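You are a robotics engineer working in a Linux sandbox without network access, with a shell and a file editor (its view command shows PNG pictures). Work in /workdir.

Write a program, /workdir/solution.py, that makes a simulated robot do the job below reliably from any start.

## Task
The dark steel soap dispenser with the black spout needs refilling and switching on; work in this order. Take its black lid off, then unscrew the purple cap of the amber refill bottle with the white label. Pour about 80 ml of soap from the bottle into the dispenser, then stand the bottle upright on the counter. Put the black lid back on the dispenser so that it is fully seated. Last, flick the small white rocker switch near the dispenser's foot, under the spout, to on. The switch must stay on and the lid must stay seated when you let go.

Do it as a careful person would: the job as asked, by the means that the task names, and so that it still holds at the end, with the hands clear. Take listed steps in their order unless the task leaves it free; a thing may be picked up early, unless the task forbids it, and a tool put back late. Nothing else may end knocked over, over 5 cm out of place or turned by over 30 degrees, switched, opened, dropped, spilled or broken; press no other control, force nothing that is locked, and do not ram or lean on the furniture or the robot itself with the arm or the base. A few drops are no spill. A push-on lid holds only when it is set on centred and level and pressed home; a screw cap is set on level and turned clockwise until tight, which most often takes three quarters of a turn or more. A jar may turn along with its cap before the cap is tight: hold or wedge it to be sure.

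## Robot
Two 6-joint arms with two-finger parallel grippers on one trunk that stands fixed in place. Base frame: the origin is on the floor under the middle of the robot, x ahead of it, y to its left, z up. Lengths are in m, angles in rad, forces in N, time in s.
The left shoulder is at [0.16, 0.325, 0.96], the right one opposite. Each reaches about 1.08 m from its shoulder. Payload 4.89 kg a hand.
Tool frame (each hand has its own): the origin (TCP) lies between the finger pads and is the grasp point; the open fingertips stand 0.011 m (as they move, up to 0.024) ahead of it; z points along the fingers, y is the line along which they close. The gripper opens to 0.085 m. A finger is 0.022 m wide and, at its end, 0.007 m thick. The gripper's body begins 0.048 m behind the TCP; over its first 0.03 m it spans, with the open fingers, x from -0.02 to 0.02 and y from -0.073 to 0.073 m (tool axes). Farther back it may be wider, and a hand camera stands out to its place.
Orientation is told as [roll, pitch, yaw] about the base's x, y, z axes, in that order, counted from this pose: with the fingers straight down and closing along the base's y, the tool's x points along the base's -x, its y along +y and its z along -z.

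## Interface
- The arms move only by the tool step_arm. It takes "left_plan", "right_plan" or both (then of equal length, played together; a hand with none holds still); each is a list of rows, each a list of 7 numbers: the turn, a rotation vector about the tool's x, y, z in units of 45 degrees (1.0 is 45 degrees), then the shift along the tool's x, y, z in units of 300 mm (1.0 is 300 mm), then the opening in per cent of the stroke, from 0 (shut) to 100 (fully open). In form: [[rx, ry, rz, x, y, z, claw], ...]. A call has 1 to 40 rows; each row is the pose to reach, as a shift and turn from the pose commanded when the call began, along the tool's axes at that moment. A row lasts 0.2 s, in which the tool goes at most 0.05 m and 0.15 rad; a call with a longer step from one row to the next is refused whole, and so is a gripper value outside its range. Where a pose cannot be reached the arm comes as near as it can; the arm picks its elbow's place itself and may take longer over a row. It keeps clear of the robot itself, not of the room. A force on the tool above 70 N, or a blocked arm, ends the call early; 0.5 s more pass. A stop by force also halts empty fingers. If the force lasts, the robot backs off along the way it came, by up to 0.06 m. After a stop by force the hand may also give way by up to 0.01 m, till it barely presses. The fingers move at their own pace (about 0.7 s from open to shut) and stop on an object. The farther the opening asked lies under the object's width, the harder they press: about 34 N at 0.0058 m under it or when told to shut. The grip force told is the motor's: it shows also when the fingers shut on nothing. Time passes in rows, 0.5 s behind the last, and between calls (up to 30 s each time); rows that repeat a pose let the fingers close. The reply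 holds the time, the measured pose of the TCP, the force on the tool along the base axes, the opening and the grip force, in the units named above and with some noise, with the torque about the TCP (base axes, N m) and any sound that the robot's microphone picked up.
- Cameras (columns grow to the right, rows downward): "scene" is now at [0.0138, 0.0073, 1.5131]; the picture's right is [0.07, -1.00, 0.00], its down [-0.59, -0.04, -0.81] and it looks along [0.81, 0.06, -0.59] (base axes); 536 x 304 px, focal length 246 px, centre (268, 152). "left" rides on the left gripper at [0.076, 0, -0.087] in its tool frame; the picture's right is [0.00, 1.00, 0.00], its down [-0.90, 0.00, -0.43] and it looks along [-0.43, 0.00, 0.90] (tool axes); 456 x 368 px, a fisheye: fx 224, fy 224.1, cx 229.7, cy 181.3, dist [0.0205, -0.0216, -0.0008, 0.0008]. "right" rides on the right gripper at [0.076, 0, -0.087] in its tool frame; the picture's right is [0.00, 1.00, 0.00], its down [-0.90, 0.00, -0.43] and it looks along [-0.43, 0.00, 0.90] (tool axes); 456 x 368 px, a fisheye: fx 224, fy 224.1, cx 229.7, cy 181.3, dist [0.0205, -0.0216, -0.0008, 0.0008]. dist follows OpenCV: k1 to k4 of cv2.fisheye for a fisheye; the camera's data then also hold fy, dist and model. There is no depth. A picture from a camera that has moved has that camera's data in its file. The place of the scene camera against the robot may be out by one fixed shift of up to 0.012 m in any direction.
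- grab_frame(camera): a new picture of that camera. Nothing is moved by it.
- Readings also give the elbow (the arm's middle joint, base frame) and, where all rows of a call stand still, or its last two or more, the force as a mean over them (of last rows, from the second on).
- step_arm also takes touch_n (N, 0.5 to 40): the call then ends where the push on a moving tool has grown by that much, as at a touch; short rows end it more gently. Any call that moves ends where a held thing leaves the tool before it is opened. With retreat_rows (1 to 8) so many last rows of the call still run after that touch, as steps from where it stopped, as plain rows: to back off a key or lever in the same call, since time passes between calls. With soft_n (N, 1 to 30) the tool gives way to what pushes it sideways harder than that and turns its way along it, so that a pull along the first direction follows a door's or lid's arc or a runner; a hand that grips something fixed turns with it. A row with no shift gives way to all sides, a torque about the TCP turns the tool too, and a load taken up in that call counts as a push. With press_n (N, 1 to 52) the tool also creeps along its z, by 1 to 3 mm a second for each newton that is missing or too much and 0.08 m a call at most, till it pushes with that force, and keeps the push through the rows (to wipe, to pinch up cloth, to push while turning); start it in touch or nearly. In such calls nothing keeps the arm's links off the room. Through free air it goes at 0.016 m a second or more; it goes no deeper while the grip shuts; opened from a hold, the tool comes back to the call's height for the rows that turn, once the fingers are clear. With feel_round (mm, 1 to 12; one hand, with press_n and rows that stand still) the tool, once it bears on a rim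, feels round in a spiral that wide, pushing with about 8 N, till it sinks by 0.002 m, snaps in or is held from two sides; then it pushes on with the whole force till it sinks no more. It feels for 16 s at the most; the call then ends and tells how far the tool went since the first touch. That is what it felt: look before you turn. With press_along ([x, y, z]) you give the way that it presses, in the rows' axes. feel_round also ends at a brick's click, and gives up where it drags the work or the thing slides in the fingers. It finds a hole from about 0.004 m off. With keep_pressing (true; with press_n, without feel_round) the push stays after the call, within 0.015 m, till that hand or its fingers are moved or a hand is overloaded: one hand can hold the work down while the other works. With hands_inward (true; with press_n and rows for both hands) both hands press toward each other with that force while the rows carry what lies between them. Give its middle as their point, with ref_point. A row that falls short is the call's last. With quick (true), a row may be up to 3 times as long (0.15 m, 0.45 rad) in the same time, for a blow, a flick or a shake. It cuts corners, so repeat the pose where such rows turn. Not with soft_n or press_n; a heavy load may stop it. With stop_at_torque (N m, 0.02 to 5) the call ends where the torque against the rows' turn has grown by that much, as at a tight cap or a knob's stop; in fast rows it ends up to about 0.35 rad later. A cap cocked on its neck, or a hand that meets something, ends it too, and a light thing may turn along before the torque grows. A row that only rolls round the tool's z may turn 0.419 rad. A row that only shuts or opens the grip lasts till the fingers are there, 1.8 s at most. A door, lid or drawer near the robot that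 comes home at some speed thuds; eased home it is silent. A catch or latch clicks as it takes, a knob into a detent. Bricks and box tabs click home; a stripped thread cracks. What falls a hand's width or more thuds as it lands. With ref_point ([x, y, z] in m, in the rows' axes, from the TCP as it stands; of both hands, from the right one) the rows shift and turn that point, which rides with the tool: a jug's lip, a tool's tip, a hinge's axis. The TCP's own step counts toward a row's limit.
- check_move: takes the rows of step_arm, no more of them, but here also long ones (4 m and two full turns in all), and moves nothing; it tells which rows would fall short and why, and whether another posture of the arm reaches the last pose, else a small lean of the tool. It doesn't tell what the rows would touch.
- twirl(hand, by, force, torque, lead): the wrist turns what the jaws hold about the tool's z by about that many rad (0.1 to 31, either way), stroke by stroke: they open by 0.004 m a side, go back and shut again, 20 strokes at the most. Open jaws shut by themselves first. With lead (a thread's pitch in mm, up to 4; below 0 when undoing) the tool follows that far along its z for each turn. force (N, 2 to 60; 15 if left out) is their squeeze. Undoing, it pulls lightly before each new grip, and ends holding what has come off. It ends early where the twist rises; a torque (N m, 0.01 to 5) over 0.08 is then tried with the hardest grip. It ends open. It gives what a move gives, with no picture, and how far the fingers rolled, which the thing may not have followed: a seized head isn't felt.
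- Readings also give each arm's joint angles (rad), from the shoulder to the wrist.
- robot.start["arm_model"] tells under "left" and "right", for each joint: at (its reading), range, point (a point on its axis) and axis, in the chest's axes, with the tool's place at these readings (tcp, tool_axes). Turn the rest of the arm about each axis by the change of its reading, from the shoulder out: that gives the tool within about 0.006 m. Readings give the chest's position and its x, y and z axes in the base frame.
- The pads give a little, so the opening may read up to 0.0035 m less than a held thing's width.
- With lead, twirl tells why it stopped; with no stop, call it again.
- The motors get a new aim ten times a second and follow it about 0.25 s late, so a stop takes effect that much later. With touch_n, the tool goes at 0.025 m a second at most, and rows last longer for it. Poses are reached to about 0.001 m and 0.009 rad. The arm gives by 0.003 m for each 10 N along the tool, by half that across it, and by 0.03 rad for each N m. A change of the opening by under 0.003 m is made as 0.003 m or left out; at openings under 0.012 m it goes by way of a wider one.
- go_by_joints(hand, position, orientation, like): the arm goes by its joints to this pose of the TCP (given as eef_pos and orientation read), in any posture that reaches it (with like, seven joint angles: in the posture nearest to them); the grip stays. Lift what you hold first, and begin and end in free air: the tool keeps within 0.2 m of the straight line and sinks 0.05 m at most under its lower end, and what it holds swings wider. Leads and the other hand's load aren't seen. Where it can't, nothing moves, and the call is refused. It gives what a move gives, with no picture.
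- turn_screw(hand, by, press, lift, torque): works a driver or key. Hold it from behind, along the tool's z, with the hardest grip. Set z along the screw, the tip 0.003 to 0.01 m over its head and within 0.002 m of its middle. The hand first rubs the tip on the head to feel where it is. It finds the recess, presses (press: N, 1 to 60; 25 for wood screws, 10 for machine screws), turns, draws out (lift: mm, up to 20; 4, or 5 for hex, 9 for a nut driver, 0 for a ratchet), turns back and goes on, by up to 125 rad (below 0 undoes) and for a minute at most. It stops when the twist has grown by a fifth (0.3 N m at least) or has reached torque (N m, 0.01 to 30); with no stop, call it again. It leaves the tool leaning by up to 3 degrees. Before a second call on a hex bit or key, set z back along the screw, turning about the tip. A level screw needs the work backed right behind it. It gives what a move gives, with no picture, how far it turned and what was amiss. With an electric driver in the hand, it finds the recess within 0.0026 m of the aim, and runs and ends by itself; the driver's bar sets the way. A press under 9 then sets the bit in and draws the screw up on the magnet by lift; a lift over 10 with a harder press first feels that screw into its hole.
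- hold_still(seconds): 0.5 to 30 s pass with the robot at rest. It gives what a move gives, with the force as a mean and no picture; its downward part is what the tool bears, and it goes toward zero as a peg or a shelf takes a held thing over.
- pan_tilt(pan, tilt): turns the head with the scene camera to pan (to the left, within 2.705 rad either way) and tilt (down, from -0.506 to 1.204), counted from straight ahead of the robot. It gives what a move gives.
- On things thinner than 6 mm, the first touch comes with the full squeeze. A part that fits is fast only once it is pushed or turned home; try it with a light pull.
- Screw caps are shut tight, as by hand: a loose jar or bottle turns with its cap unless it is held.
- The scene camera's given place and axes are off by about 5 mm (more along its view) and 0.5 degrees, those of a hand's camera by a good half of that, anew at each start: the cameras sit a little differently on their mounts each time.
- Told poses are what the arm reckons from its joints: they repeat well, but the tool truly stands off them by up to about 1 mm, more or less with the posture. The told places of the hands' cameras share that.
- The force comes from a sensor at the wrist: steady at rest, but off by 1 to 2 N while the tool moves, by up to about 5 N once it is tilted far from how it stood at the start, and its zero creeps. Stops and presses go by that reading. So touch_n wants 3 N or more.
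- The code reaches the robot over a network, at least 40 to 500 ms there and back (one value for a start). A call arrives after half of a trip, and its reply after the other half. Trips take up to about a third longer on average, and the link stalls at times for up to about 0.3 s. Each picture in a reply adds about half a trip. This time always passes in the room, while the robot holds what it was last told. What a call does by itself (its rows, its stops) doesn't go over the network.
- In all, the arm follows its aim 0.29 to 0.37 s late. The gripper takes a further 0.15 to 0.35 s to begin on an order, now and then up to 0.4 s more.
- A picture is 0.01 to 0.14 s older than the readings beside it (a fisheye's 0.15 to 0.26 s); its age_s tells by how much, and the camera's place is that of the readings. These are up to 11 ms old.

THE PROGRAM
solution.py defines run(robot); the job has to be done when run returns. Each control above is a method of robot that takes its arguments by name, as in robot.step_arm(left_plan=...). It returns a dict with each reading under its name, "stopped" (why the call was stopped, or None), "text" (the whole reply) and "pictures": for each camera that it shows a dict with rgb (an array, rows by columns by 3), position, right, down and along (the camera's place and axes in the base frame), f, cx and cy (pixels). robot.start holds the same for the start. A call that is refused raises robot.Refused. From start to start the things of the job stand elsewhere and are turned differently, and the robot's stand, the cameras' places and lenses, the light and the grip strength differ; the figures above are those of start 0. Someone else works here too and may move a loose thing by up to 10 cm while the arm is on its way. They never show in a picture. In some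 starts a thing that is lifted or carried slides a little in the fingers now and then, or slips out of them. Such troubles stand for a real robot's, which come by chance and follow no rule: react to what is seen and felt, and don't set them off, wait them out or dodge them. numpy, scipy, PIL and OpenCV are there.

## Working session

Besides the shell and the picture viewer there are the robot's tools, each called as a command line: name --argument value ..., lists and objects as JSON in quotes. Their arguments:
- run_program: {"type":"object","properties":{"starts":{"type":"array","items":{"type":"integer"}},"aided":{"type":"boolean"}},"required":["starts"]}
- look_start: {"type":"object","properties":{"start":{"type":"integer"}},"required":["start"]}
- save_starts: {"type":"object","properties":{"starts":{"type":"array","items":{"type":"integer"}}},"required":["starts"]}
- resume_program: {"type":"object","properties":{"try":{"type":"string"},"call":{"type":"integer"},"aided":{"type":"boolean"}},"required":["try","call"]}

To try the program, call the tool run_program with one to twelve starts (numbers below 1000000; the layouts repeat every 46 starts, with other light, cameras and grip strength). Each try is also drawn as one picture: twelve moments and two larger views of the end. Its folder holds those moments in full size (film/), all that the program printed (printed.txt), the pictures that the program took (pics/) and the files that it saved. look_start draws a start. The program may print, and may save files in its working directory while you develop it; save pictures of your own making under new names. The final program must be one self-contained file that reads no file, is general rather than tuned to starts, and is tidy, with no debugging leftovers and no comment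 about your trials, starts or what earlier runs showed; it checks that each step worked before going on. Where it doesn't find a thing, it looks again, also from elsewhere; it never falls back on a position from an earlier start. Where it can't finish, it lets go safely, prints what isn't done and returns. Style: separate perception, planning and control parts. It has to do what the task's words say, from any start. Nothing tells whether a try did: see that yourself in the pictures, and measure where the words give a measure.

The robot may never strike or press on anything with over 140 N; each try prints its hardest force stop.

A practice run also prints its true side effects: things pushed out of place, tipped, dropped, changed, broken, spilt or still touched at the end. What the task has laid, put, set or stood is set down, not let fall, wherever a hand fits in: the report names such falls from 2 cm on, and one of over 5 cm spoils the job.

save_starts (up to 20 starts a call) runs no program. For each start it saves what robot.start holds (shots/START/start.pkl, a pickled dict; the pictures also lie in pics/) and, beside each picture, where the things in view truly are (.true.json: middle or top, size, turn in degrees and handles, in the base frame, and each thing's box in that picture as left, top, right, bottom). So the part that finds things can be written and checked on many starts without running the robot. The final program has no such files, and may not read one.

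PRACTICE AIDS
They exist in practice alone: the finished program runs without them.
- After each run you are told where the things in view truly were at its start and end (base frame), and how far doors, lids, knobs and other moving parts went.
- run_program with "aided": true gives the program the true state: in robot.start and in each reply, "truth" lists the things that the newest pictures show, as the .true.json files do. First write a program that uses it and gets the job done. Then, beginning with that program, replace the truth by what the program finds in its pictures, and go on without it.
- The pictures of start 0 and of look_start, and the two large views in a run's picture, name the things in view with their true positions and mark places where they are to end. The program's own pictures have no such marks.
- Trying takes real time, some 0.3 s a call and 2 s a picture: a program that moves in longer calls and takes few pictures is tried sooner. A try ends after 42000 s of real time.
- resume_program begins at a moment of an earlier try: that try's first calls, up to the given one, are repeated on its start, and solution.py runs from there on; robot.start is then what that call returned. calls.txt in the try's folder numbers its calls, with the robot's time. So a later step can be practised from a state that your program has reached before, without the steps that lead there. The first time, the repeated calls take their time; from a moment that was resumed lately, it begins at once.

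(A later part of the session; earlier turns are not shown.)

View /workdir/v/m0.png

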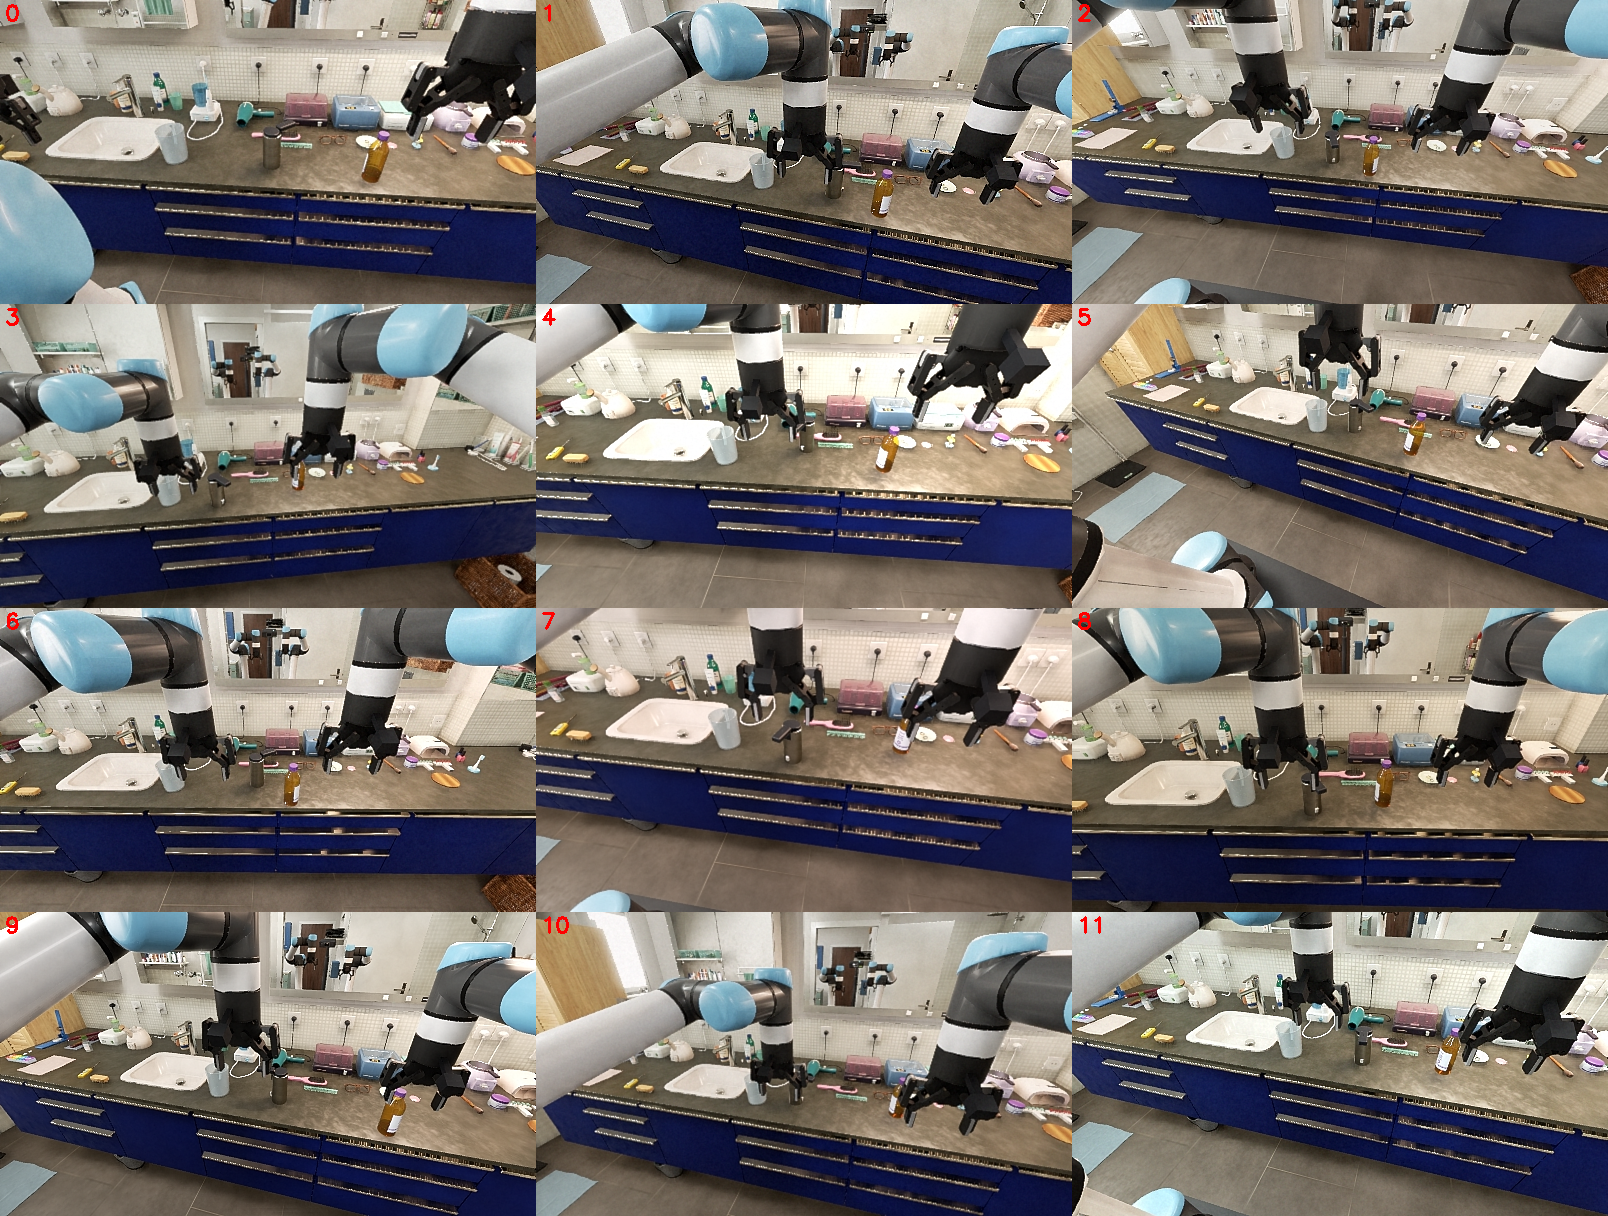

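View /workdir/v/m1.png

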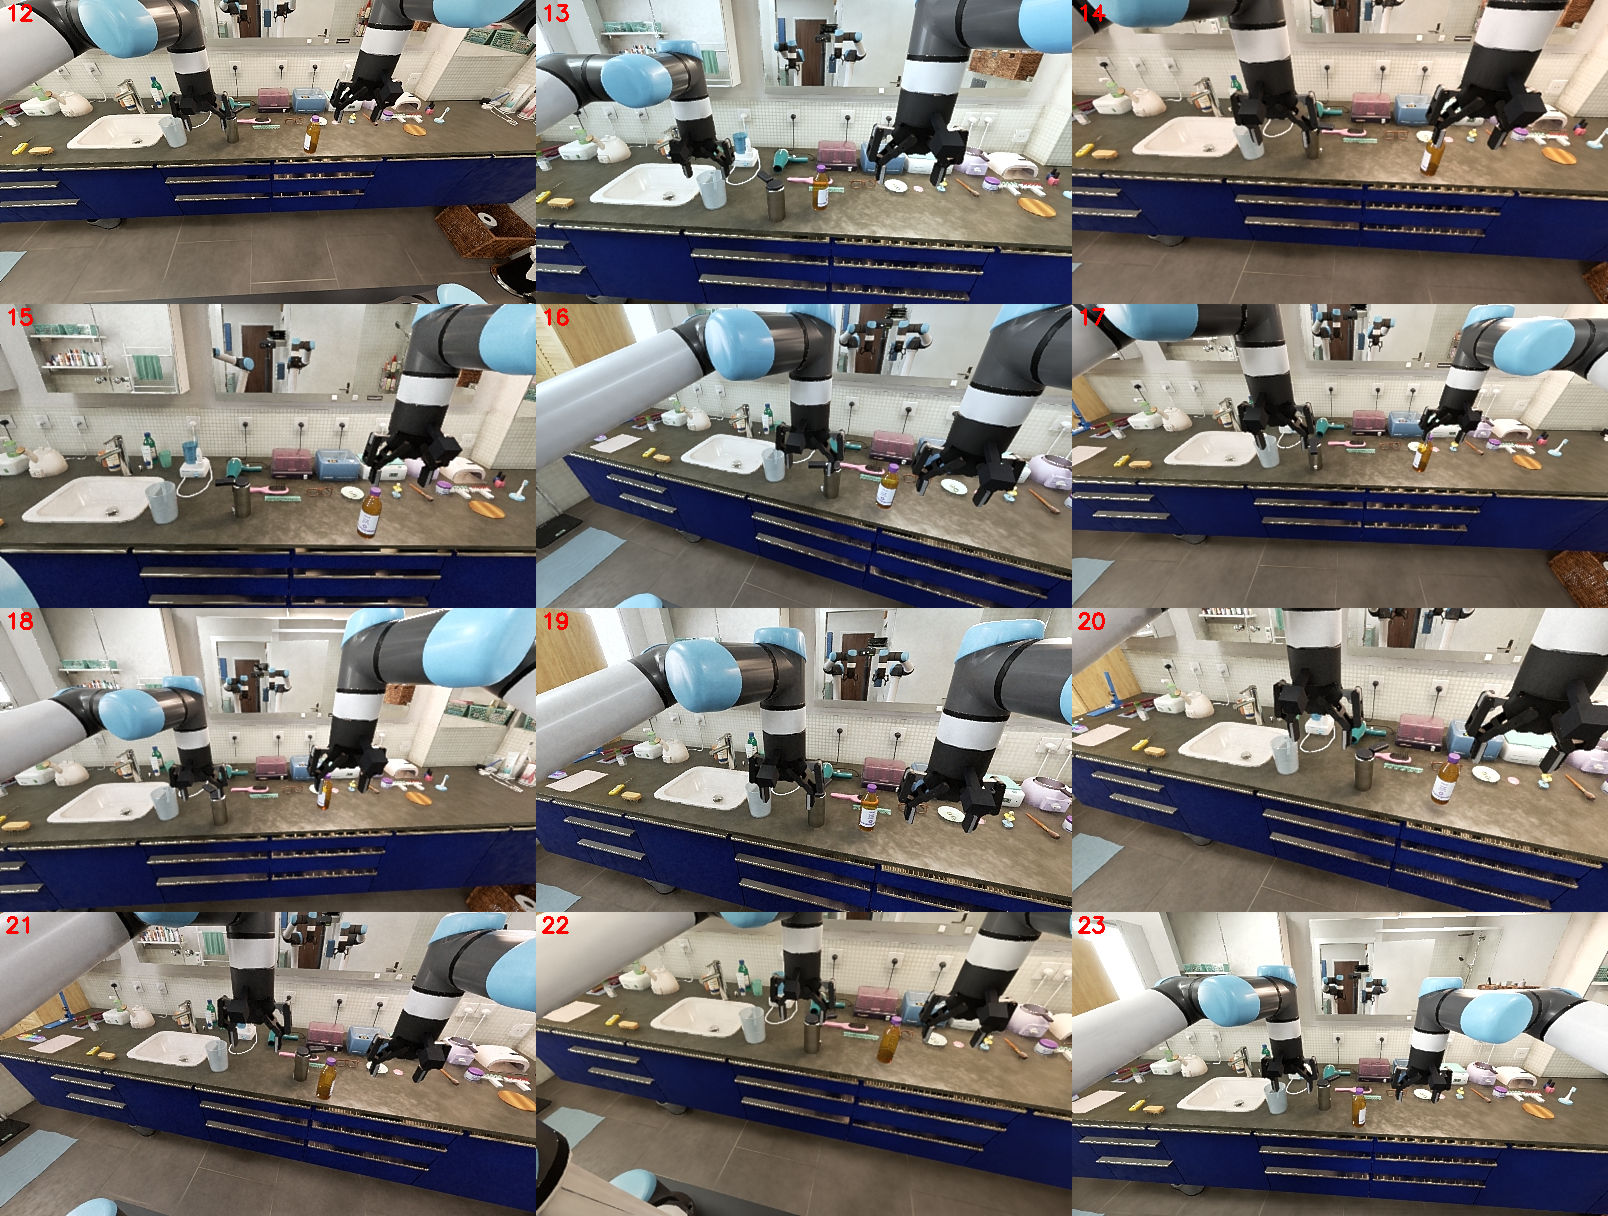

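```bash
mkdir -p /workdir/dev && cd /workdir/dev && cat > base.py <<'EOF'
import numpy as np, cv2, pickle
from scipy.spatial.transform import Rotation as Rot
np.set_printoptions(precision=4, suppress=True, linewidth=200)
R0 = np.diag([-1., 1., -1.])
def unit(v):
    v = np.asarray(v, float); return v / np.linalg.norm(v)
def rotv(v): return Rot.from_rotvec(v).as_matrix()
def logR(R): return Rot.from_matrix(R).as_rotvec()
def Rz(a): return rotv([0, 0, a])
def rpy2R(r): return Rot.from_euler('xyz', r).as_matrix() @ R0
def R2rpy(R): return Rot.from_matrix(R @ R0).as_euler('xyz')
def frame(z, x):
    z = unit(z); x = np.asarray(x, float); x = unit(x - z * (x @ z))
    return np.column_stack([x, np.cross(z, x), z])
def hd(a): return np.array([np.cos(a), np.sin(a), 0.])
def tool(az, tilt):
    """fingers lean by tilt from straight down toward azimuth az; camera on the upper side if tilt>0"""
    return Rz(az) @ rotv([0, -tilt, 0]) @ R0
UP = np.array([0, 0, 1.])
class Bot:
    def __init__(s, robot):
        s.r = robot; s.last = robot.start; s.cmd = {}; s.claw = {}; s.n = 0
        for h in ('left', 'right'):
            s.cmd[h] = s.pose(h); s.claw[h] = min(100, s.last[h + '_gripper_width'] / 0.085 * 100)
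    def pose(s, h): return np.array(s.last[h + '_eef_pos']), rpy2R(s.last[h + '_orientation'])
    def force(s, h): return np.array(s.last[h + '_wrist_force'])
    def torque(s, h): return np.array(s.last[h + '_torque'])
    def width(s, h): return s.last[h + '_gripper_width']
    def sync(s, h): s.cmd[h] = s.pose(h)
    def row(s, h, p, R, c):
        p0, Rc = s.cmd[h]
        return [*map(float, logR(Rc.T @ R) / (np.pi / 4)), *map(float, Rc.T @ (p - p0) / 0.3), float(c)]
    def play(s, paths, **kw):
        n = max(len(v) for v in paths.values())
        paths = {h: list(v) + [v[-1]] * (n - len(v)) for h, v in paths.items()}
        for i in range(0, n, 40):
            a = {h + '_plan': [s.row(h, *w) for w in v[i:i + 40]] for h, v in paths.items()}
            s.last = s.r.step_arm(**a, **kw)
            for h, v in paths.items():
                w = v[i:i + 40][-1]; s.cmd[h] = (w[0], w[1]); s.claw[h] = w[2]
            if s.last['stopped']:
                print('STOPPED', s.last['stopped'])
                for h in paths: s.sync(h)
                break
        return s.last
    def line(s, h, p, R=None, c=None, v=0.04, w=0.13, start=None):
        p0, Ra = start or s.cmd[h]
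        p = np.asarray(p, float); R = Ra if R is None else R; c = s.claw[h] if c is None else c
        rv = logR(Ra.T @ R)
        n = max(1, int(np.ceil(max(np.linalg.norm(p - p0) / v, np.linalg.norm(rv) / w))))
        return [(p0 + (p - p0) * k / n, Ra @ rotv(rv * k / n), c) for k in range(1, n + 1)]
    def move(s, h, p, R=None, c=None, v=0.04, w=0.13, hold=0, **kw):
        L = s.line(h, p, R, c, v, w); L += [L[-1]] * hold
        return s.play({h: L}, **kw)
    def grip(s, h, width):
        p, R = s.cmd[h]
        return s.play({h: [(p, R, np.clip(width / 0.085 * 100, 0, 100))] * 2})
    def snap(s, cam, name=None):
        r = s.r.grab_frame(camera=cam)
        pic = r['pictures'][cam]
        if name: pickle.dump((pic, r.get('truth')), open(name + '.pkl', 'wb'))
        return pic
    def show(s, h, tag=''):
        p, R = s.pose(h)
        print(tag, 't', s.last['time'], h, p, 'err', (p - s.cmd[h][0]) * 1000, np.degrees(logR(R @ s.cmd[h][1].T)), 'F', s.force(h), 'T', s.torque(h), 'w', s.width(h), s.last[h + '_gripper_force'], 'q', s.last[h + '_joint angles'])
CAM_P = np.array([0.076, 0, -0.087]); CAM_TILT = np.arctan2(0.43, 0.9026)
def view_pose(target, az, tilt, dist):
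    """tool pose whose camera looks at target along azimuth az, tilt from straight down"""
    R = tool(az, tilt - CAM_TILT)
    al = R @ np.array([-0.4305, 0, 0.9026])
    return np.asarray(target) - al * dist - R @ CAM_P, R
def truth(r, name):
    for t in r.get('truth') or []:
        if t['name'] == name: return t
EOF
cat > e1.py <<'EOF'
def run(robot):
    b = Bot(robot)
    print(robot.start['truth'])
    d = truth(robot.start, 'sensor soap dispenser'); bo = truth(robot.start, 'soap refill bottle')
    sp = np.radians(d['yaw'] - 90)
    c = np.array(d['centre']) - 0.0375 * hd(sp); c[2] = 0.875
    bc = np.array(bo['centre']); bc[2] = 0.875
    r = b.move('right', [0.45, -0.5, 1.25])
    print(r.keys(), r['text'], list(r['pictures']))
    k = 0
    for az, tilt, z, dist in [(0, 25, 0.16, 0.25), (0, 5, 0.16, 0.17), (0, 55, 0.12, 0.26), (-40, 60, 0.12, 0.26), (30, 60, 0.10, 0.26), (20, 85, 0.08, 0.26)]:
        p, R = view_pose(c + UP * z, np.radians(az), np.radians(tilt), dist)
        b.move('left', p, R, hold=1); b.show('left')
        b.snap('left', f'a{k}'); k += 1
    p, R = view_pose(c + UP * 0.16, 0, 0.5, 0.35)
    b.move('left', p + [-0.1, 0.2, 0], R)
    for az, tilt, z, dist in [(0, 25, 0.16, 0.28), (0, 65, 0.12, 0.28), (30, 95, 0.12, 0.28)]:
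        p, R = view_pose(bc + UP * z, np.radians(az), np.radians(tilt), dist)
        b.move('right', p, R, hold=1); b.show('right')
        b.snap('right', f'a{k}'); k += 1
    for i in range(5):
        r = robot.hold_still(seconds=2); print(r['text'])
EOF
cat base.py e1.py > ../solution.py
```

```text
(no output)
```

run_program --starts '[8]' --aided true

```text
start 8: the program ran to its end; ended at 40 s after 25 calls; force stops 0; side effects: none; picture: runs/004_start8/film.png
truly, at the start (base frame, m): sensor soap dispenser middle [0.722, 0.099, 0.961], turned -59.0 degrees; soap refill bottle middle [0.801, -0.17, 0.974], turned 153.0 degrees; counter top [1.03, -0.38, 0.875], turned 180.0 degrees; bottle cap middle [0.801, -0.17, 1.068], turned 153.0 degrees
truly, at the end (base frame, m): sensor soap dispenser middle [0.722, 0.099, 0.961], turned -59.0 degrees; soap refill bottle middle [0.801, -0.17, 0.974], turned 153.0 degrees; counter top [1.03, -0.38, 0.875], turned 180.0 degrees; dispenser switch middle [0.718, 0.097, 0.905], turned to -9.0 degrees (shut -9.0, open 9.0); bottle cap middle [0.801, -0.17, 1.068], turned 153.0 degrees; makeup chest top drawer middle [0.852, -0.4, 0.77], slid to 0.0 (shut 0.0, open 0.36); reading glasses middle [0.99, -0.26, 0.896], turned -85.0 degrees; comb middle [0.943, -0.08, 0.877], turned -90.0 degrees; dispenser lid middle [0.755, 0.118, 1.032], turned -59.0 degrees; trinket dish middle [0.98, -0.42, 0.884], turned 180.0 degrees; gold ring middle [0.994, -0.42, 0.882], turned 180.0 degrees; hairbrush middle [1.006, 0.005, 0.895], turned -90.0 degrees; water jug middle [0.832, 0.428, 0.945], turned 20.0 degrees; dental brace middle [0.976, -0.53, 0.879], turned -100.0 degrees
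truly, parts that move: care chest top drawer slides from 0 (shut) to 360 (open) mm: 0 at the start, 0 to 0 on the way, 0 at the end; dispenser switch turns from -9 (shut) to 9 (open) degrees: -9 at the start, -9 to -9 on the way, -9 at the end; makeup chest top drawer slides from 0 (shut) to 360 (open) mm: 0 at the start, 0 to 0 on the way, 0 at the end
f_pos: [0.524, 0.3194, 1.2572]
left_orientation: [-0.001, -0.195, 0.002]
left_wrist_force: [-0.4, 0.4, 0.4]
left_mean force: [-0.31, 0.41, 0.42]
left_torque: [-0.04, -0.05, -0.01]
left_gripper_width: 0.0851
left_gripper_force: 0.1
left_joint angles: [-0.082, -0.168, 0.0, 1.491, 1.517, 1.553, -0.08]
left_elbow: [-0.0102, 0.4069, 1.3791]
right_eef_pos: [0.6533, -0.255, 1.0115]
right_orientation: [-0.014, -1.213, 0.538]
right_wrist_force: [0.1, 2.2, -0.8]
right_mean force: [-0.08, 2.14, -0.73]
right_torque: [-0.04, -0.04, -0.19]
right_gripper_width: 0.0851
right_gripper_force: 0.0
right_joint angles: [-0.211, 0.37, 0.0, 2.3, 3.773, 0.892, -0.312]
right_elbow: [0.212, -0.4461, 1.3561]
chest position: [-0.0, -0.0, 0.9599]
chest axes: [[1.0, 0.0, 0.0], [0.0, 1.0, 0.0], [0.0, 0.0, 1.0]]
head pan, tilt: [0.026, 0.517]
time: 37.5
left_eef_pos: [0.524, 0.3194, 1.2572]
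left_orientation: [-0.001, -0.195, 0.0]
left_wrist_force: [-0.5, 0.3, 0.4]
left_mean force: [-0.27, 0.39, 0.41]
left_torque: [-0.04, -0.06, -0.02]
left_gripper_width: 0.0851
left_gripper_force: 0.0
left_joint angles: [-0.082, -0.168, 0.0, 1.491, 1.517, 1.553, -0.08]
left_elbow: [-0.0102, 0.4069, 1.3791]
right_eef_pos: [0.6533, -0.255, 1.0115]
right_orientation: [-0.014, -1.213, 0.539]
right_wrist_force: [-0.2, 2.4, -0.8]
right_mean force: [-0.04, 2.17, -0.72]
right_torque: [-0.04, -0.06, -0.23]
right_gripper_width: 0.0851
right_gripper_force: 0.1
right_joint angles: [-0.211, 0.37, 0.0, 2.3, 3.773, 0.892, -0.312]
right_elbow: [0.212, -0.4461, 1.3561]
chest position: [-0.0, -0.0, 0.9599]
chest axes: [[1.0, 0.0, 0.0], [0.0, 1.0, 0.0], [0.0, 0.0, 1.0]]
head pan, tilt: [0.026, 0.517]
time: 40.1
left_eef_pos: [0.524, 0.3194, 1.2572]
left_orientation: [-0.001, -0.195, 0.002]
left_wrist_force: [-0.2, 0.5, 0.1]
left_mean force: [-0.29, 0.39, 0.41]
left_torque: [-0.06, -0.03, -0.02]
left_gripper_width: 0.0851
left_gripper_force: 0.1
left_joint angles: [-0.082, -0.168, 0.0, 1.491, 1.517, 1.553, -0.08]
left_elbow: [-0.0102, 0.4069, 1.3791]
right_eef_pos: [0.6532, -0.255, 1.0115]
right_orientation: [-0.014, -1.213, 0.539]
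right_wrist_force: [0.0, 2.3, -0.7]
right_mean force: [-0.06, 2.15, -0.72]
right_torque: [-0.04, -0.04, -0.2]
right_gripper_width: 0.0851
right_gripper_force: 0.0
right_joint angles: [-0.211, 0.37, 0.0, 2.3, 3.773, 0.892, -0.312]
right_elbow: [0.212, -0.4461, 1.3561]
chest position: [-0.0, -0.0, 0.9599]
chest axes: [[1.0, 0.0, 0.0], [0.0, 1.0, 0.0], [0.0, 0.0, 1.0]]
head pan, tilt: [0.026, 0.517]
```

```bash
cd /workdir; R=runs/004_start8; ls $R $R/pics | head -80; head -c 5000 $R/printed.txt; cat $R/calls.txt | cut -c1-200 | head -30; cat > dev/mont.py <<'EOF'
import sys,pickle,cv2,numpy as np
def load(f):
    if f.endswith('.pkl'):
        return pickle.load(open(f,'rb'))[0]['rgb'][:,:,::-1].copy()
    return cv2.imread(f)
def mont(out,ims,cols=3,scale=1.0,names=None):
    ims=[cv2.resize(i,None,fx=scale,fy=scale,interpolation=cv2.INTER_CUBIC) for i in ims]
    H=max(i.shape[0] for i in ims);W=max(i.shape[1] for i in ims)
    ims=[cv2.copyMakeBorder(i,0,H-i.shape[0],0,W-i.shape[1],0) for i in ims]
    if names:
        for i,n in zip(ims,names): cv2.putText(i,str(n),(3,14),0,0.5,(0,0,255),1)
    while len(ims)%cols: ims.append(np.zeros_like(ims[0]))
    cv2.imwrite(out,np.vstack([np.hstack(ims[i:i+cols]) for i in range(0,len(ims),cols)]))
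if __name__=='__main__':
    fs=sys.argv[4:]
    mont(sys.argv[1],[load(f) for f in fs],int(sys.argv[2]),float(sys.argv[3]),[f.split('/')[-1] for f in fs])
EOF
python3 dev/mont.py v/a.png 3 1.3 $(find $R -name 'a?.pkl' | sort)
```

```text
runs/004_start8:
a0.pkl
a1.pkl
a2.pkl
a3.pkl
a4.pkl
a5.pkl
a6.pkl
a7.pkl
a8.pkl
calls.txt
film
film.png
pics
printed.txt
solution.py

runs/004_start8/pics:
000_left.json
000_left.png
000_right.json
000_right.png
000_scene.json
000_scene.png
003_left.json
003_left.png
006_left.json
006_left.png
008_left.json
008_left.png
011_left.json
011_left.png
013_left.json
013_left.png
015_left.json
015_left.png
019_right.json
019_right.png
022_right.json
022_right.png
024_right.json
024_right.png
[{'name': 'sensor soap dispenser', 'centre': [0.722, 0.099, 0.961], 'size': [0.072, 0.141, 0.172], 'yaw': -59.0, 'tilt': 0, 'foot_top_z': [0.875, 1.047]}, {'name': 'soap refill bottle', 'centre': [0.801, -0.17, 0.974], 'size': [0.066, 0.066, 0.198], 'yaw': 153.0, 'tilt': 0, 'foot_top_z': [0.875, 1.073]}, {'name': 'counter', 'top': [1.03, -0.38, 0.875], 'size': [0.7, 1.72], 'yaw': 180.0}, {'name': 'bottle cap', 'centre': [0.801, -0.17, 1.068], 'size': [0.034, 0.034, 0.016], 'yaw': 153.0, 'tilt': 0, 'foot_top_z': [1.06, 1.076]}]
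dict_keys(['stopped', 'text', 'time', 'left_eef_pos', 'left_orientation', 'left_wrist_force', 'left_torque', 'left_gripper_width', 'left_gripper_force', 'left_joint angles', 'left_elbow', 'right_eef_pos', 'right_orientation', 'right_wrist_force', 'right_torque', 'right_gripper_width', 'right_gripper_force', 'right_joint angles', 'right_elbow', "right joints allow a turn about the tool's z of", 'chest position', 'chest axes', 'head pan, tilt', 'truth', 'pictures']) time: 2.1
left_eef_pos: [0.3761, 0.0936, 1.2764]
left_orientation: [-0.003, 0.002, 0.0]
left_wrist_force: [-0.2, -0.5, 0.1]
left_torque: [0.08, -0.01, 0.01]
left_gripper_width: 0.0851
left_gripper_force: 0.1
left_joint angles: [0.499, -0.08, 0.0, 1.3, 1.22, 1.567, 0.501]
left_elbow: [0.026, 0.4298, 1.3841]
right_eef_pos: [0.4497, -0.4997, 1.2506]
right_orientation: [0.004, 0.002, -0.001]
right_wrist_force: [0.1, 0.0, 0.4]
right_torque: [-0.03, 0.03, 0.0]
right_gripper_width: 0.0851
right_gripper_force: 0.0
right_joint angles: [-0.546, -0.232, 0.0, 1.494, 1.258, 1.567, -0.545]
right_elbow: [-0.0199, -0.3631, 1.3739]
right joints allow a turn about the tool's z of: [3.491, -2.443]
chest position: [-0.0, -0.0, 0.9599]
chest axes: [[1.0, 0.0, 0.0], [0.0, 1.0, -0.0001], [0.0, 0.0001, 1.0]]
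head pan, tilt: [0.026, 0.517] []
 t 5.0 left [0.7233 0.1189 1.1737] err [-0.3649  0.5861 -0.2065] [-0.2292 -0.0721  0.0017] F [0.1 0.2 0.2] T [-0.05  0.05  0.01] w 0.0851 0.0 q [0.239, 0.599, 0.0, 0.7, 1.293, 1.566, 0.239]
 t 6.3 left [0.7571 0.1197 1.1259] err [-22.9203   1.3861  29.6393] [-0.11   -7.9827  0.0325] F [ 0.2 -0.3 -0.3] T [0.04 0.05 0.01] w 0.0851 0.1 q [0.215, 1.012, 0.0, 0.028, 0.827, 1.524, 0.209]
 t 8.8 left [0.6268 0.1192 1.1171] err [-23.3009   0.8861  11.3108] [-0.1274 -8.0022  0.1338] F [-0.3  1.1  0.9] T [-0.12  0.   -0.12] w 0.0851 0.0 q [0.36, 0.113, 0.0, 1.799, 2.538, 1.785, 0.291]
 t 11.0 left [0.6453 0.1919 1.1101] err [-22.0488   0.7564  13.8003] [-0.176  -8.264   0.1717] F [0.5 0.8 1.6] T [ 0.03  0.1  -0.07] w 0.0851 0.0 q [0.014, 0.03, 0.0, 1.941, 2.604, 1.204, -0.59]
 t 14.0 left [0.637  0.0624 1.089 ] err [-19.0206   0.7375  12.7003] [ 0.0476 -8.1435  0.1939] F [-1.6  2.3  0.7] T [-0.28 -0.14 -0.29] w 0.0851 0.0 q [0.557, 0.321, 0.0, 1.607, 2.379, 2.166, 0.967]
 t 15.8 left [0.6095 0.0693 1.0073] err [-7.92    0.7494  8.3752] [-0.2016 -7.7373 -0.1625] F [-2.1  2.7  1.8] T [-0.23  0.02 -0.48] w 0.0851 0.1 q [0.644, 0.532, 0.0, 1.925, 3.382, 2.428, 0.571]
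 t 22.9 right [ 0.7579 -0.1696  1.2013] err [0.0698 0.4    0.2098] [-0.1145  0.0999 -0.1135] F [-0.3 -0.7 -0.2] T [ 0.11 -0.03  0.  ] w 0.0851 0.1 q [0.162, 0.698, 0.0, 0.456, 1.145, 1.573, 0.166]
 t 25.1 right [ 0.6611 -0.1696  1.0949] err [-0.0693  0.4     0.4165] [ 0.0885  0.0499 -0.0417] F [-0.5 -0.2 -0.7] T [ 0.03 -0.08  0.06] w 0.0851 0.1 q [0.246, 0.14, 0.0, 1.855, 2.67, 1.724, 0.192]
 t 27.3 right [ 0.6529 -0.2549  1.0113] err [-0.1494  0.5193  0.0601] [-0.3074 -0.1497  0.0846] F [ 0.   2.3 -0.8] T [-0.05 -0.06 -0.19] w 0.0851 0.1 q [-0.211, 0.372, 0.0, 2.3, 3.777, 0.892, -0.312]
time: 29.9
left_eef_pos: [0.524, 0.3194, 1.2572]
left_orientation: [-0.001, -0.195, 0.0]
left_wrist_force: [-0.5, 0.3, 0.4]
left_mean force: [-0.31, 0.41, 0.4]
left_torque: [-0.04, -0.06, -0.01]
left_gripper_width: 0.0851
left_gripper_force: 0.0
left_joint angles: [-0.082, -0.168, 0.0, 1.491, 1.517, 1.553, -0.08]
left_elbow: [-0.0102, 0.4069, 1.3791]
right_eef_pos: [0.6532, -0.255, 1.0115]
right_orientation: [-0.014, -1.213, 0.538]
right_wrist_force: [-0.1, 2.2, -0.8]
right_mean force: [-0.06, 2.13, -0.78]
right_torque: [-0.04, -0.06, -0.2]
right_gripper_width: 0.0851
right_gripper_force: 0.1
right_joint angles: [-0.211, 0.37, 0.0, 2.3, 3.773, 0.892, -0.312]
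right_elbow: [0.212, -0.4461, 1.3561]
chest position: [-0.0, -0.0, 0.9599]
chest axes: [[1.0, 0.0, 0.0], [0.0, 1.0, 0.0], [0.0, 0.0, 1.0]]
head pan, tilt: [0.026, 0.517]
time: 32.4
left_eef_pos: [0.524, 0.3194, 1.2572]
left_orientation: [-0.001, -0.195, 0.002]
left_wrist_force: [-0.1, 0.3, -0.2]
left_mean force: [-0.32, 0.41, 0.44]
left_torque: [-0.04, -0.01, -0.02]
left_gripper_width: 0.0851
left_gripper_force: 0.1
left_joint angles: [-0.082, -0.168, 0.0, 1.491, 1.517, 1.553, -0.08]
left_elbow: [-0.0102, 0.4069, 1.3791]
right_eef_pos: [0.6533, -0.255, 1.0115]
right_orientation: [-0.014, -1.213, 0.539]
right_wrist_force: [-0.3, 2.0, -0.7]
right_mean force: [-0.09, 2.16, -0.73]
right_torque: [-0.03, -0.07, -0.19]
right_grippe1 2.1 s step_arm
2 5.0 s step_arm
3 5.0 s grab_frame
4 6.3 s step_arm
5 6.4 s grab_frame
6 8.8 s step_arm
7 8.9 s grab_frame
8 11.0 s step_arm
9 11.1 s grab_frame
10 14.0 s step_arm
11 14.0 s grab_frame
12 15.8 s step_arm
13 15.8 s grab_frame
14 19.4 s step_arm
15 22.9 s step_arm
16 23.0 s grab_frame
17 25.1 s step_arm
18 25.1 s grab_frame
19 27.3 s step_arm
20 27.3 s grab_frame
21 29.9 s hold_still
22 32.4 s hold_still
23 35.0 s hold_still
24 37.5 s hold_still
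25 40.1 s hold_still
```

View /workdir/v/a.png

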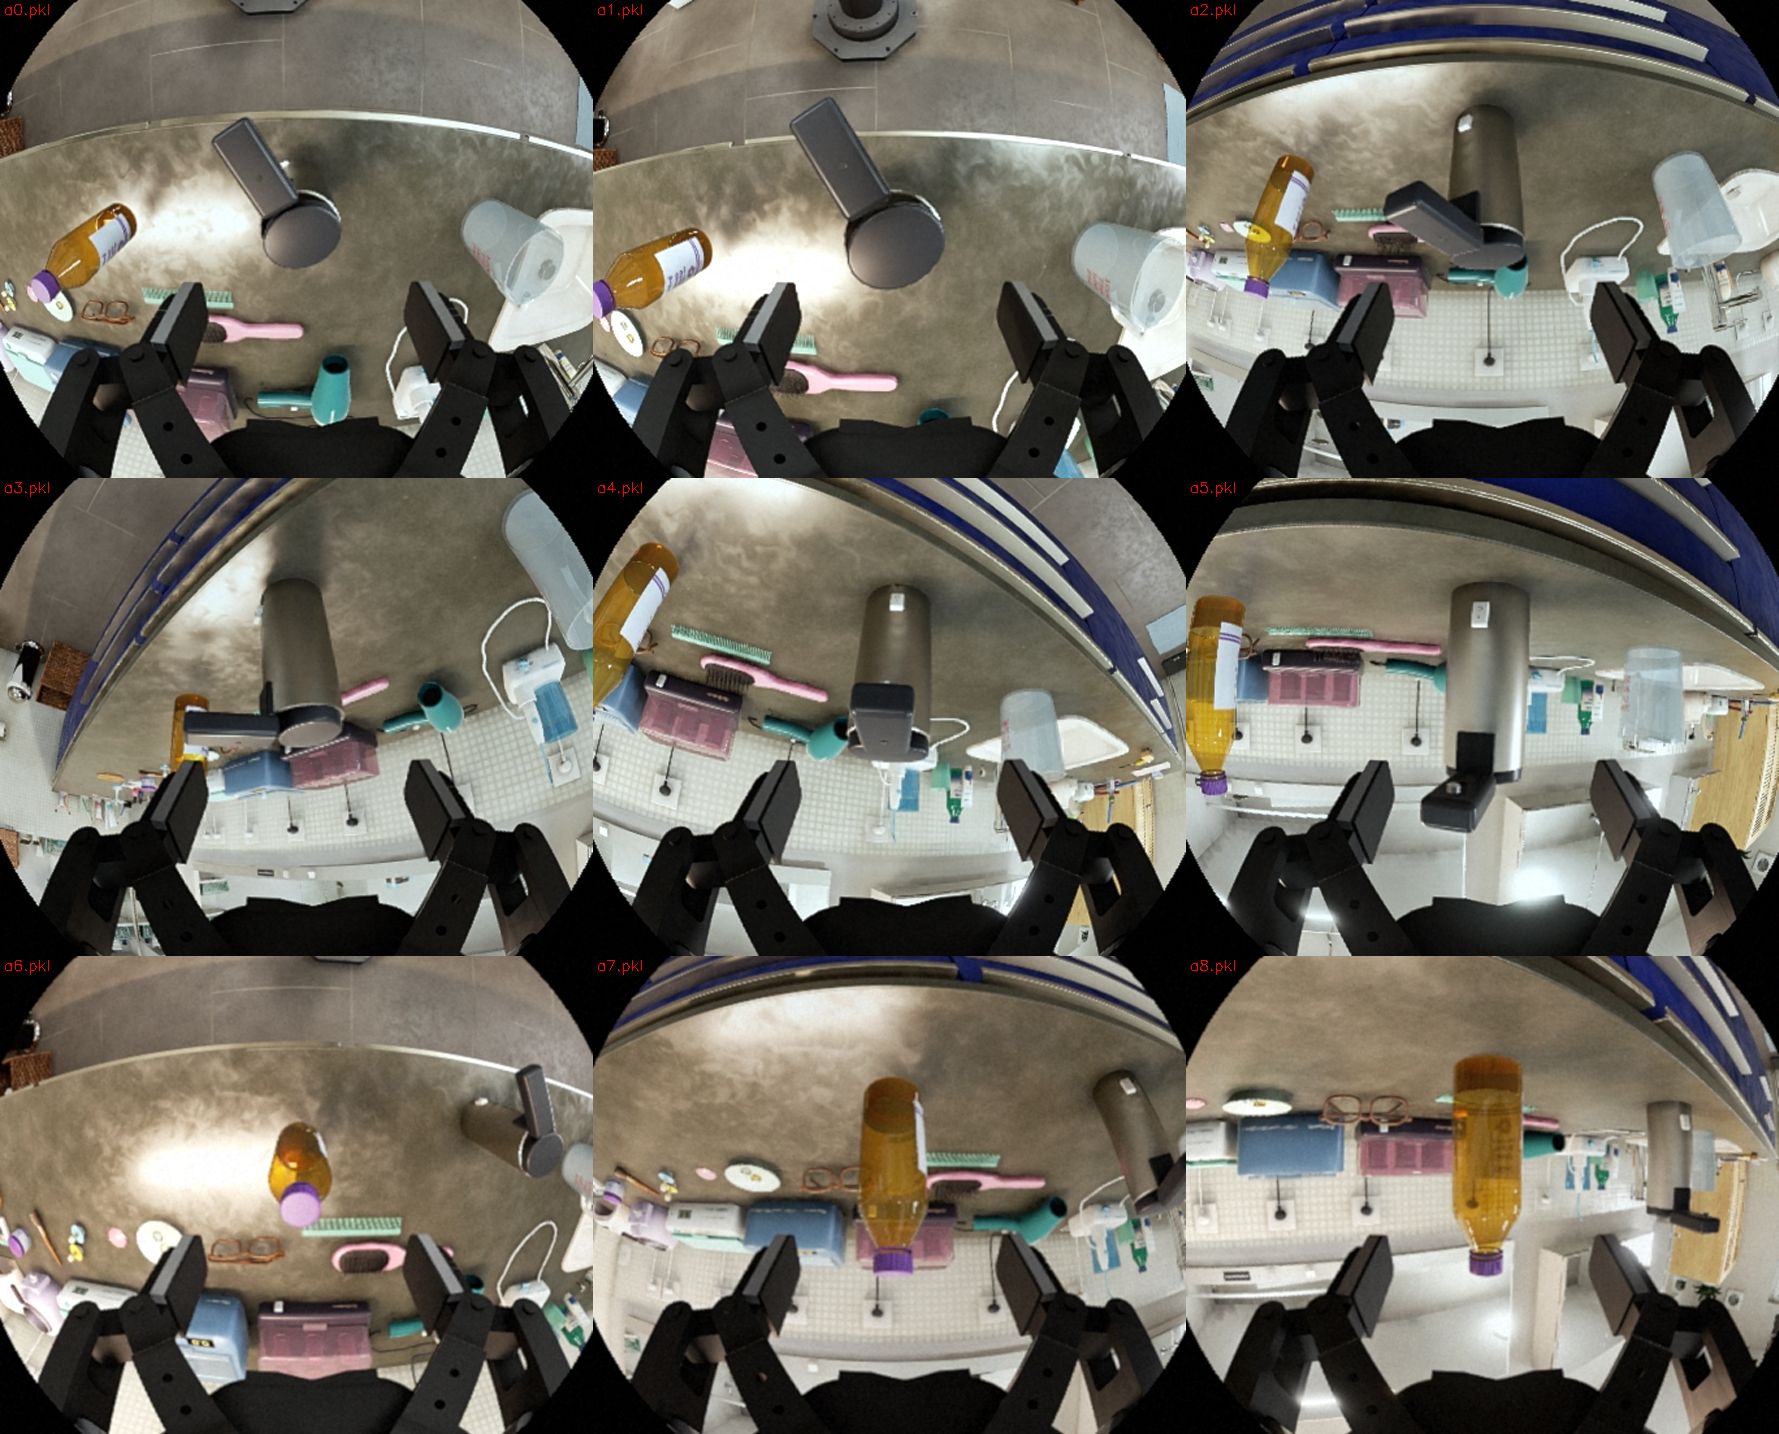

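```bash
cd /workdir; ls . dev runs; python3 - <<'EOF'
import pickle,cv2,numpy as np,sys
sys.path.insert(0,'dev')
from mont import *
R='runs/004_start8/'
def crop(f,x,y,w,h): return load(R+f)[y:y+h,x:x+w][::-1,::-1]
mont('v/a.png',[crop('a1.pkl',140,60,150,210),crop('a3.pkl',130,40,150,210),crop('a5.pkl',150,70,150,210),crop('a8.pkl',155,55,150,210)],4,3)
for k in (1,5): print(pickle.load(open(R+f'a{k}.pkl','rb'))[1])
EOF
```

```text
.:
dev
pics
runs
shots
solution.py
start0
v

dev:
base.py
e1.py
mont.py

runs:
002_start1
004_start8
[{'name': 'sensor soap dispenser', 'centre': [0.722, 0.099, 0.961], 'size': [0.072, 0.141, 0.172], 'yaw': -59.0, 'tilt': 0, 'foot_top_z': [0.875, 1.047]}, {'name': 'soap refill bottle', 'centre': [0.801, -0.17, 0.974], 'size': [0.066, 0.066, 0.198], 'yaw': 153.0, 'tilt': 0, 'foot_top_z': [0.875, 1.073]}, {'name': 'counter', 'top': [1.03, -0.38, 0.875], 'size': [0.7, 1.72], 'yaw': 180.0}, {'name': 'dispenser lid', 'centre': [0.755, 0.118, 1.032], 'size': [0.07, 0.056, 0.014], 'yaw': -59.0, 'tilt': 0, 'foot_top_z': [1.025, 1.039]}, {'name': 'bottle cap', 'centre': [0.801, -0.17, 1.068], 'size': [0.034, 0.034, 0.016], 'yaw': 153.0, 'tilt': 0, 'foot_top_z': [1.06, 1.076]}, {'name': 'water jug', 'centre': [0.832, 0.428, 0.945], 'size': [0.159, 0.109, 0.14], 'yaw': 20.0, 'tilt': 0, 'foot_top_z': [0.875, 1.015], 'handles': [[0.898, 0.451, 0.96]]}, {'name': 'comb', 'centre': [0.943, -0.08, 0.877], 'size': [0.17, 0.033, 0.004], 'yaw': -90.0, 'tilt': 0, 'foot_top_z': [0.875, 0.879]}, {'name': 'hairbrush', 'centre': [1.006, 0.005, 0.895], 'size': [0.234, 0.068, 0.04], 'yaw': -90.0, 'tilt': 3, 'foot_top_z': [0.873, 0.917], 'handles': [[1.005, 0.075, 0.884]]}, {'name': 'care chest top drawer', 'centre': [0.852, 0.2, 0.77], 'handles': [[0.659, 0.2, 0.842]],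 'moves': 'slides', 'axis': [-1.0, 0.0, 0.0], 'now': 0.0, 'shut_open': [0.0, 0.36]}, {'name': 'flosser hose', 'centre': [1.055, 0.36, 0.895], 'corners': [[1.142, 0.302, 0.928], [1.122, 0.437, 0.893], [0.979, 0.431, 0.878], [0.965, 0.351, 0.878]], 'top_z': 0.99}]
[{'name': 'sensor soap dispenser', 'centre': [0.722, 0.099, 0.961], 'size': [0.072, 0.141, 0.172], 'yaw': -59.0, 'tilt': 0, 'foot_top_z': [0.875, 1.047]}, {'name': 'soap refill bottle', 'centre': [0.801, -0.17, 0.974], 'size': [0.066, 0.066, 0.198], 'yaw': 153.0, 'tilt': 0, 'foot_top_z': [0.875, 1.073]}, {'name': 'counter', 'top': [1.03, -0.38, 0.875], 'size': [0.7, 1.72], 'yaw': 180.0}, {'name': 'dispenser switch', 'centre': [0.718, 0.097, 0.905], 'handles': [[0.715, 0.095, 0.91]], 'moves': 'turns', 'axis': [-0.51, 0.86, 0.0], 'pivot': [0.72, 0.098, 0.905], 'now': -9.0, 'shut_open': [-9.0, 9.0]}, {'name': 'dispenser lid', 'centre': [0.755, 0.118, 1.032], 'size': [0.07, 0.056, 0.014], 'yaw': -59.0, 'tilt': 0, 'foot_top_z': [1.025, 1.039]}, {'name': 'bottle cap', 'centre': [0.801, -0.17, 1.068], 'size': [0.034, 0.034, 0.016], 'yaw': 153.0, 'tilt': 0, 'foot_top_z': [1.06, 1.076]}, {'name': 'care chest top drawer', 'centre': [0.852, 0.2, 0.77], 'handles': [[0.659, 0.2, 0.842]], 'moves': 'slides', 'axis': [-1.0, 0.0, 0.0], 'now': 0.0, 'shut_open': [0.0, 0.36]}, {'name': 'comb', 'centre': [0.943, -0.08, 0.877], 'size': [0.17, 0.033, 0.004], 'yaw': -90.0, 'tilt': 0, 'foot_top_z': [0.875, 0.879]}, {'name': 'water jug', 'centre': [0.832, 0.428, 0.945], 'size': [0.159, 0.109, 0.14], 'yaw': 20.0, 'tilt': 0, 'foot_top_z': [0.875, 1.015], 'handles': [[0.898, 0.451, 0.96]]}, {'name': 'hairbrush', 'centre': [1.006, 0.005, 0.895], 'size': [0.234, 0.068, 0.04], 'yaw': -90.0, 'tilt': 3, 'foot_top_z': [0.873, 0.917], 'handles': [[1.005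, 0.075, 0.884]]}]
```

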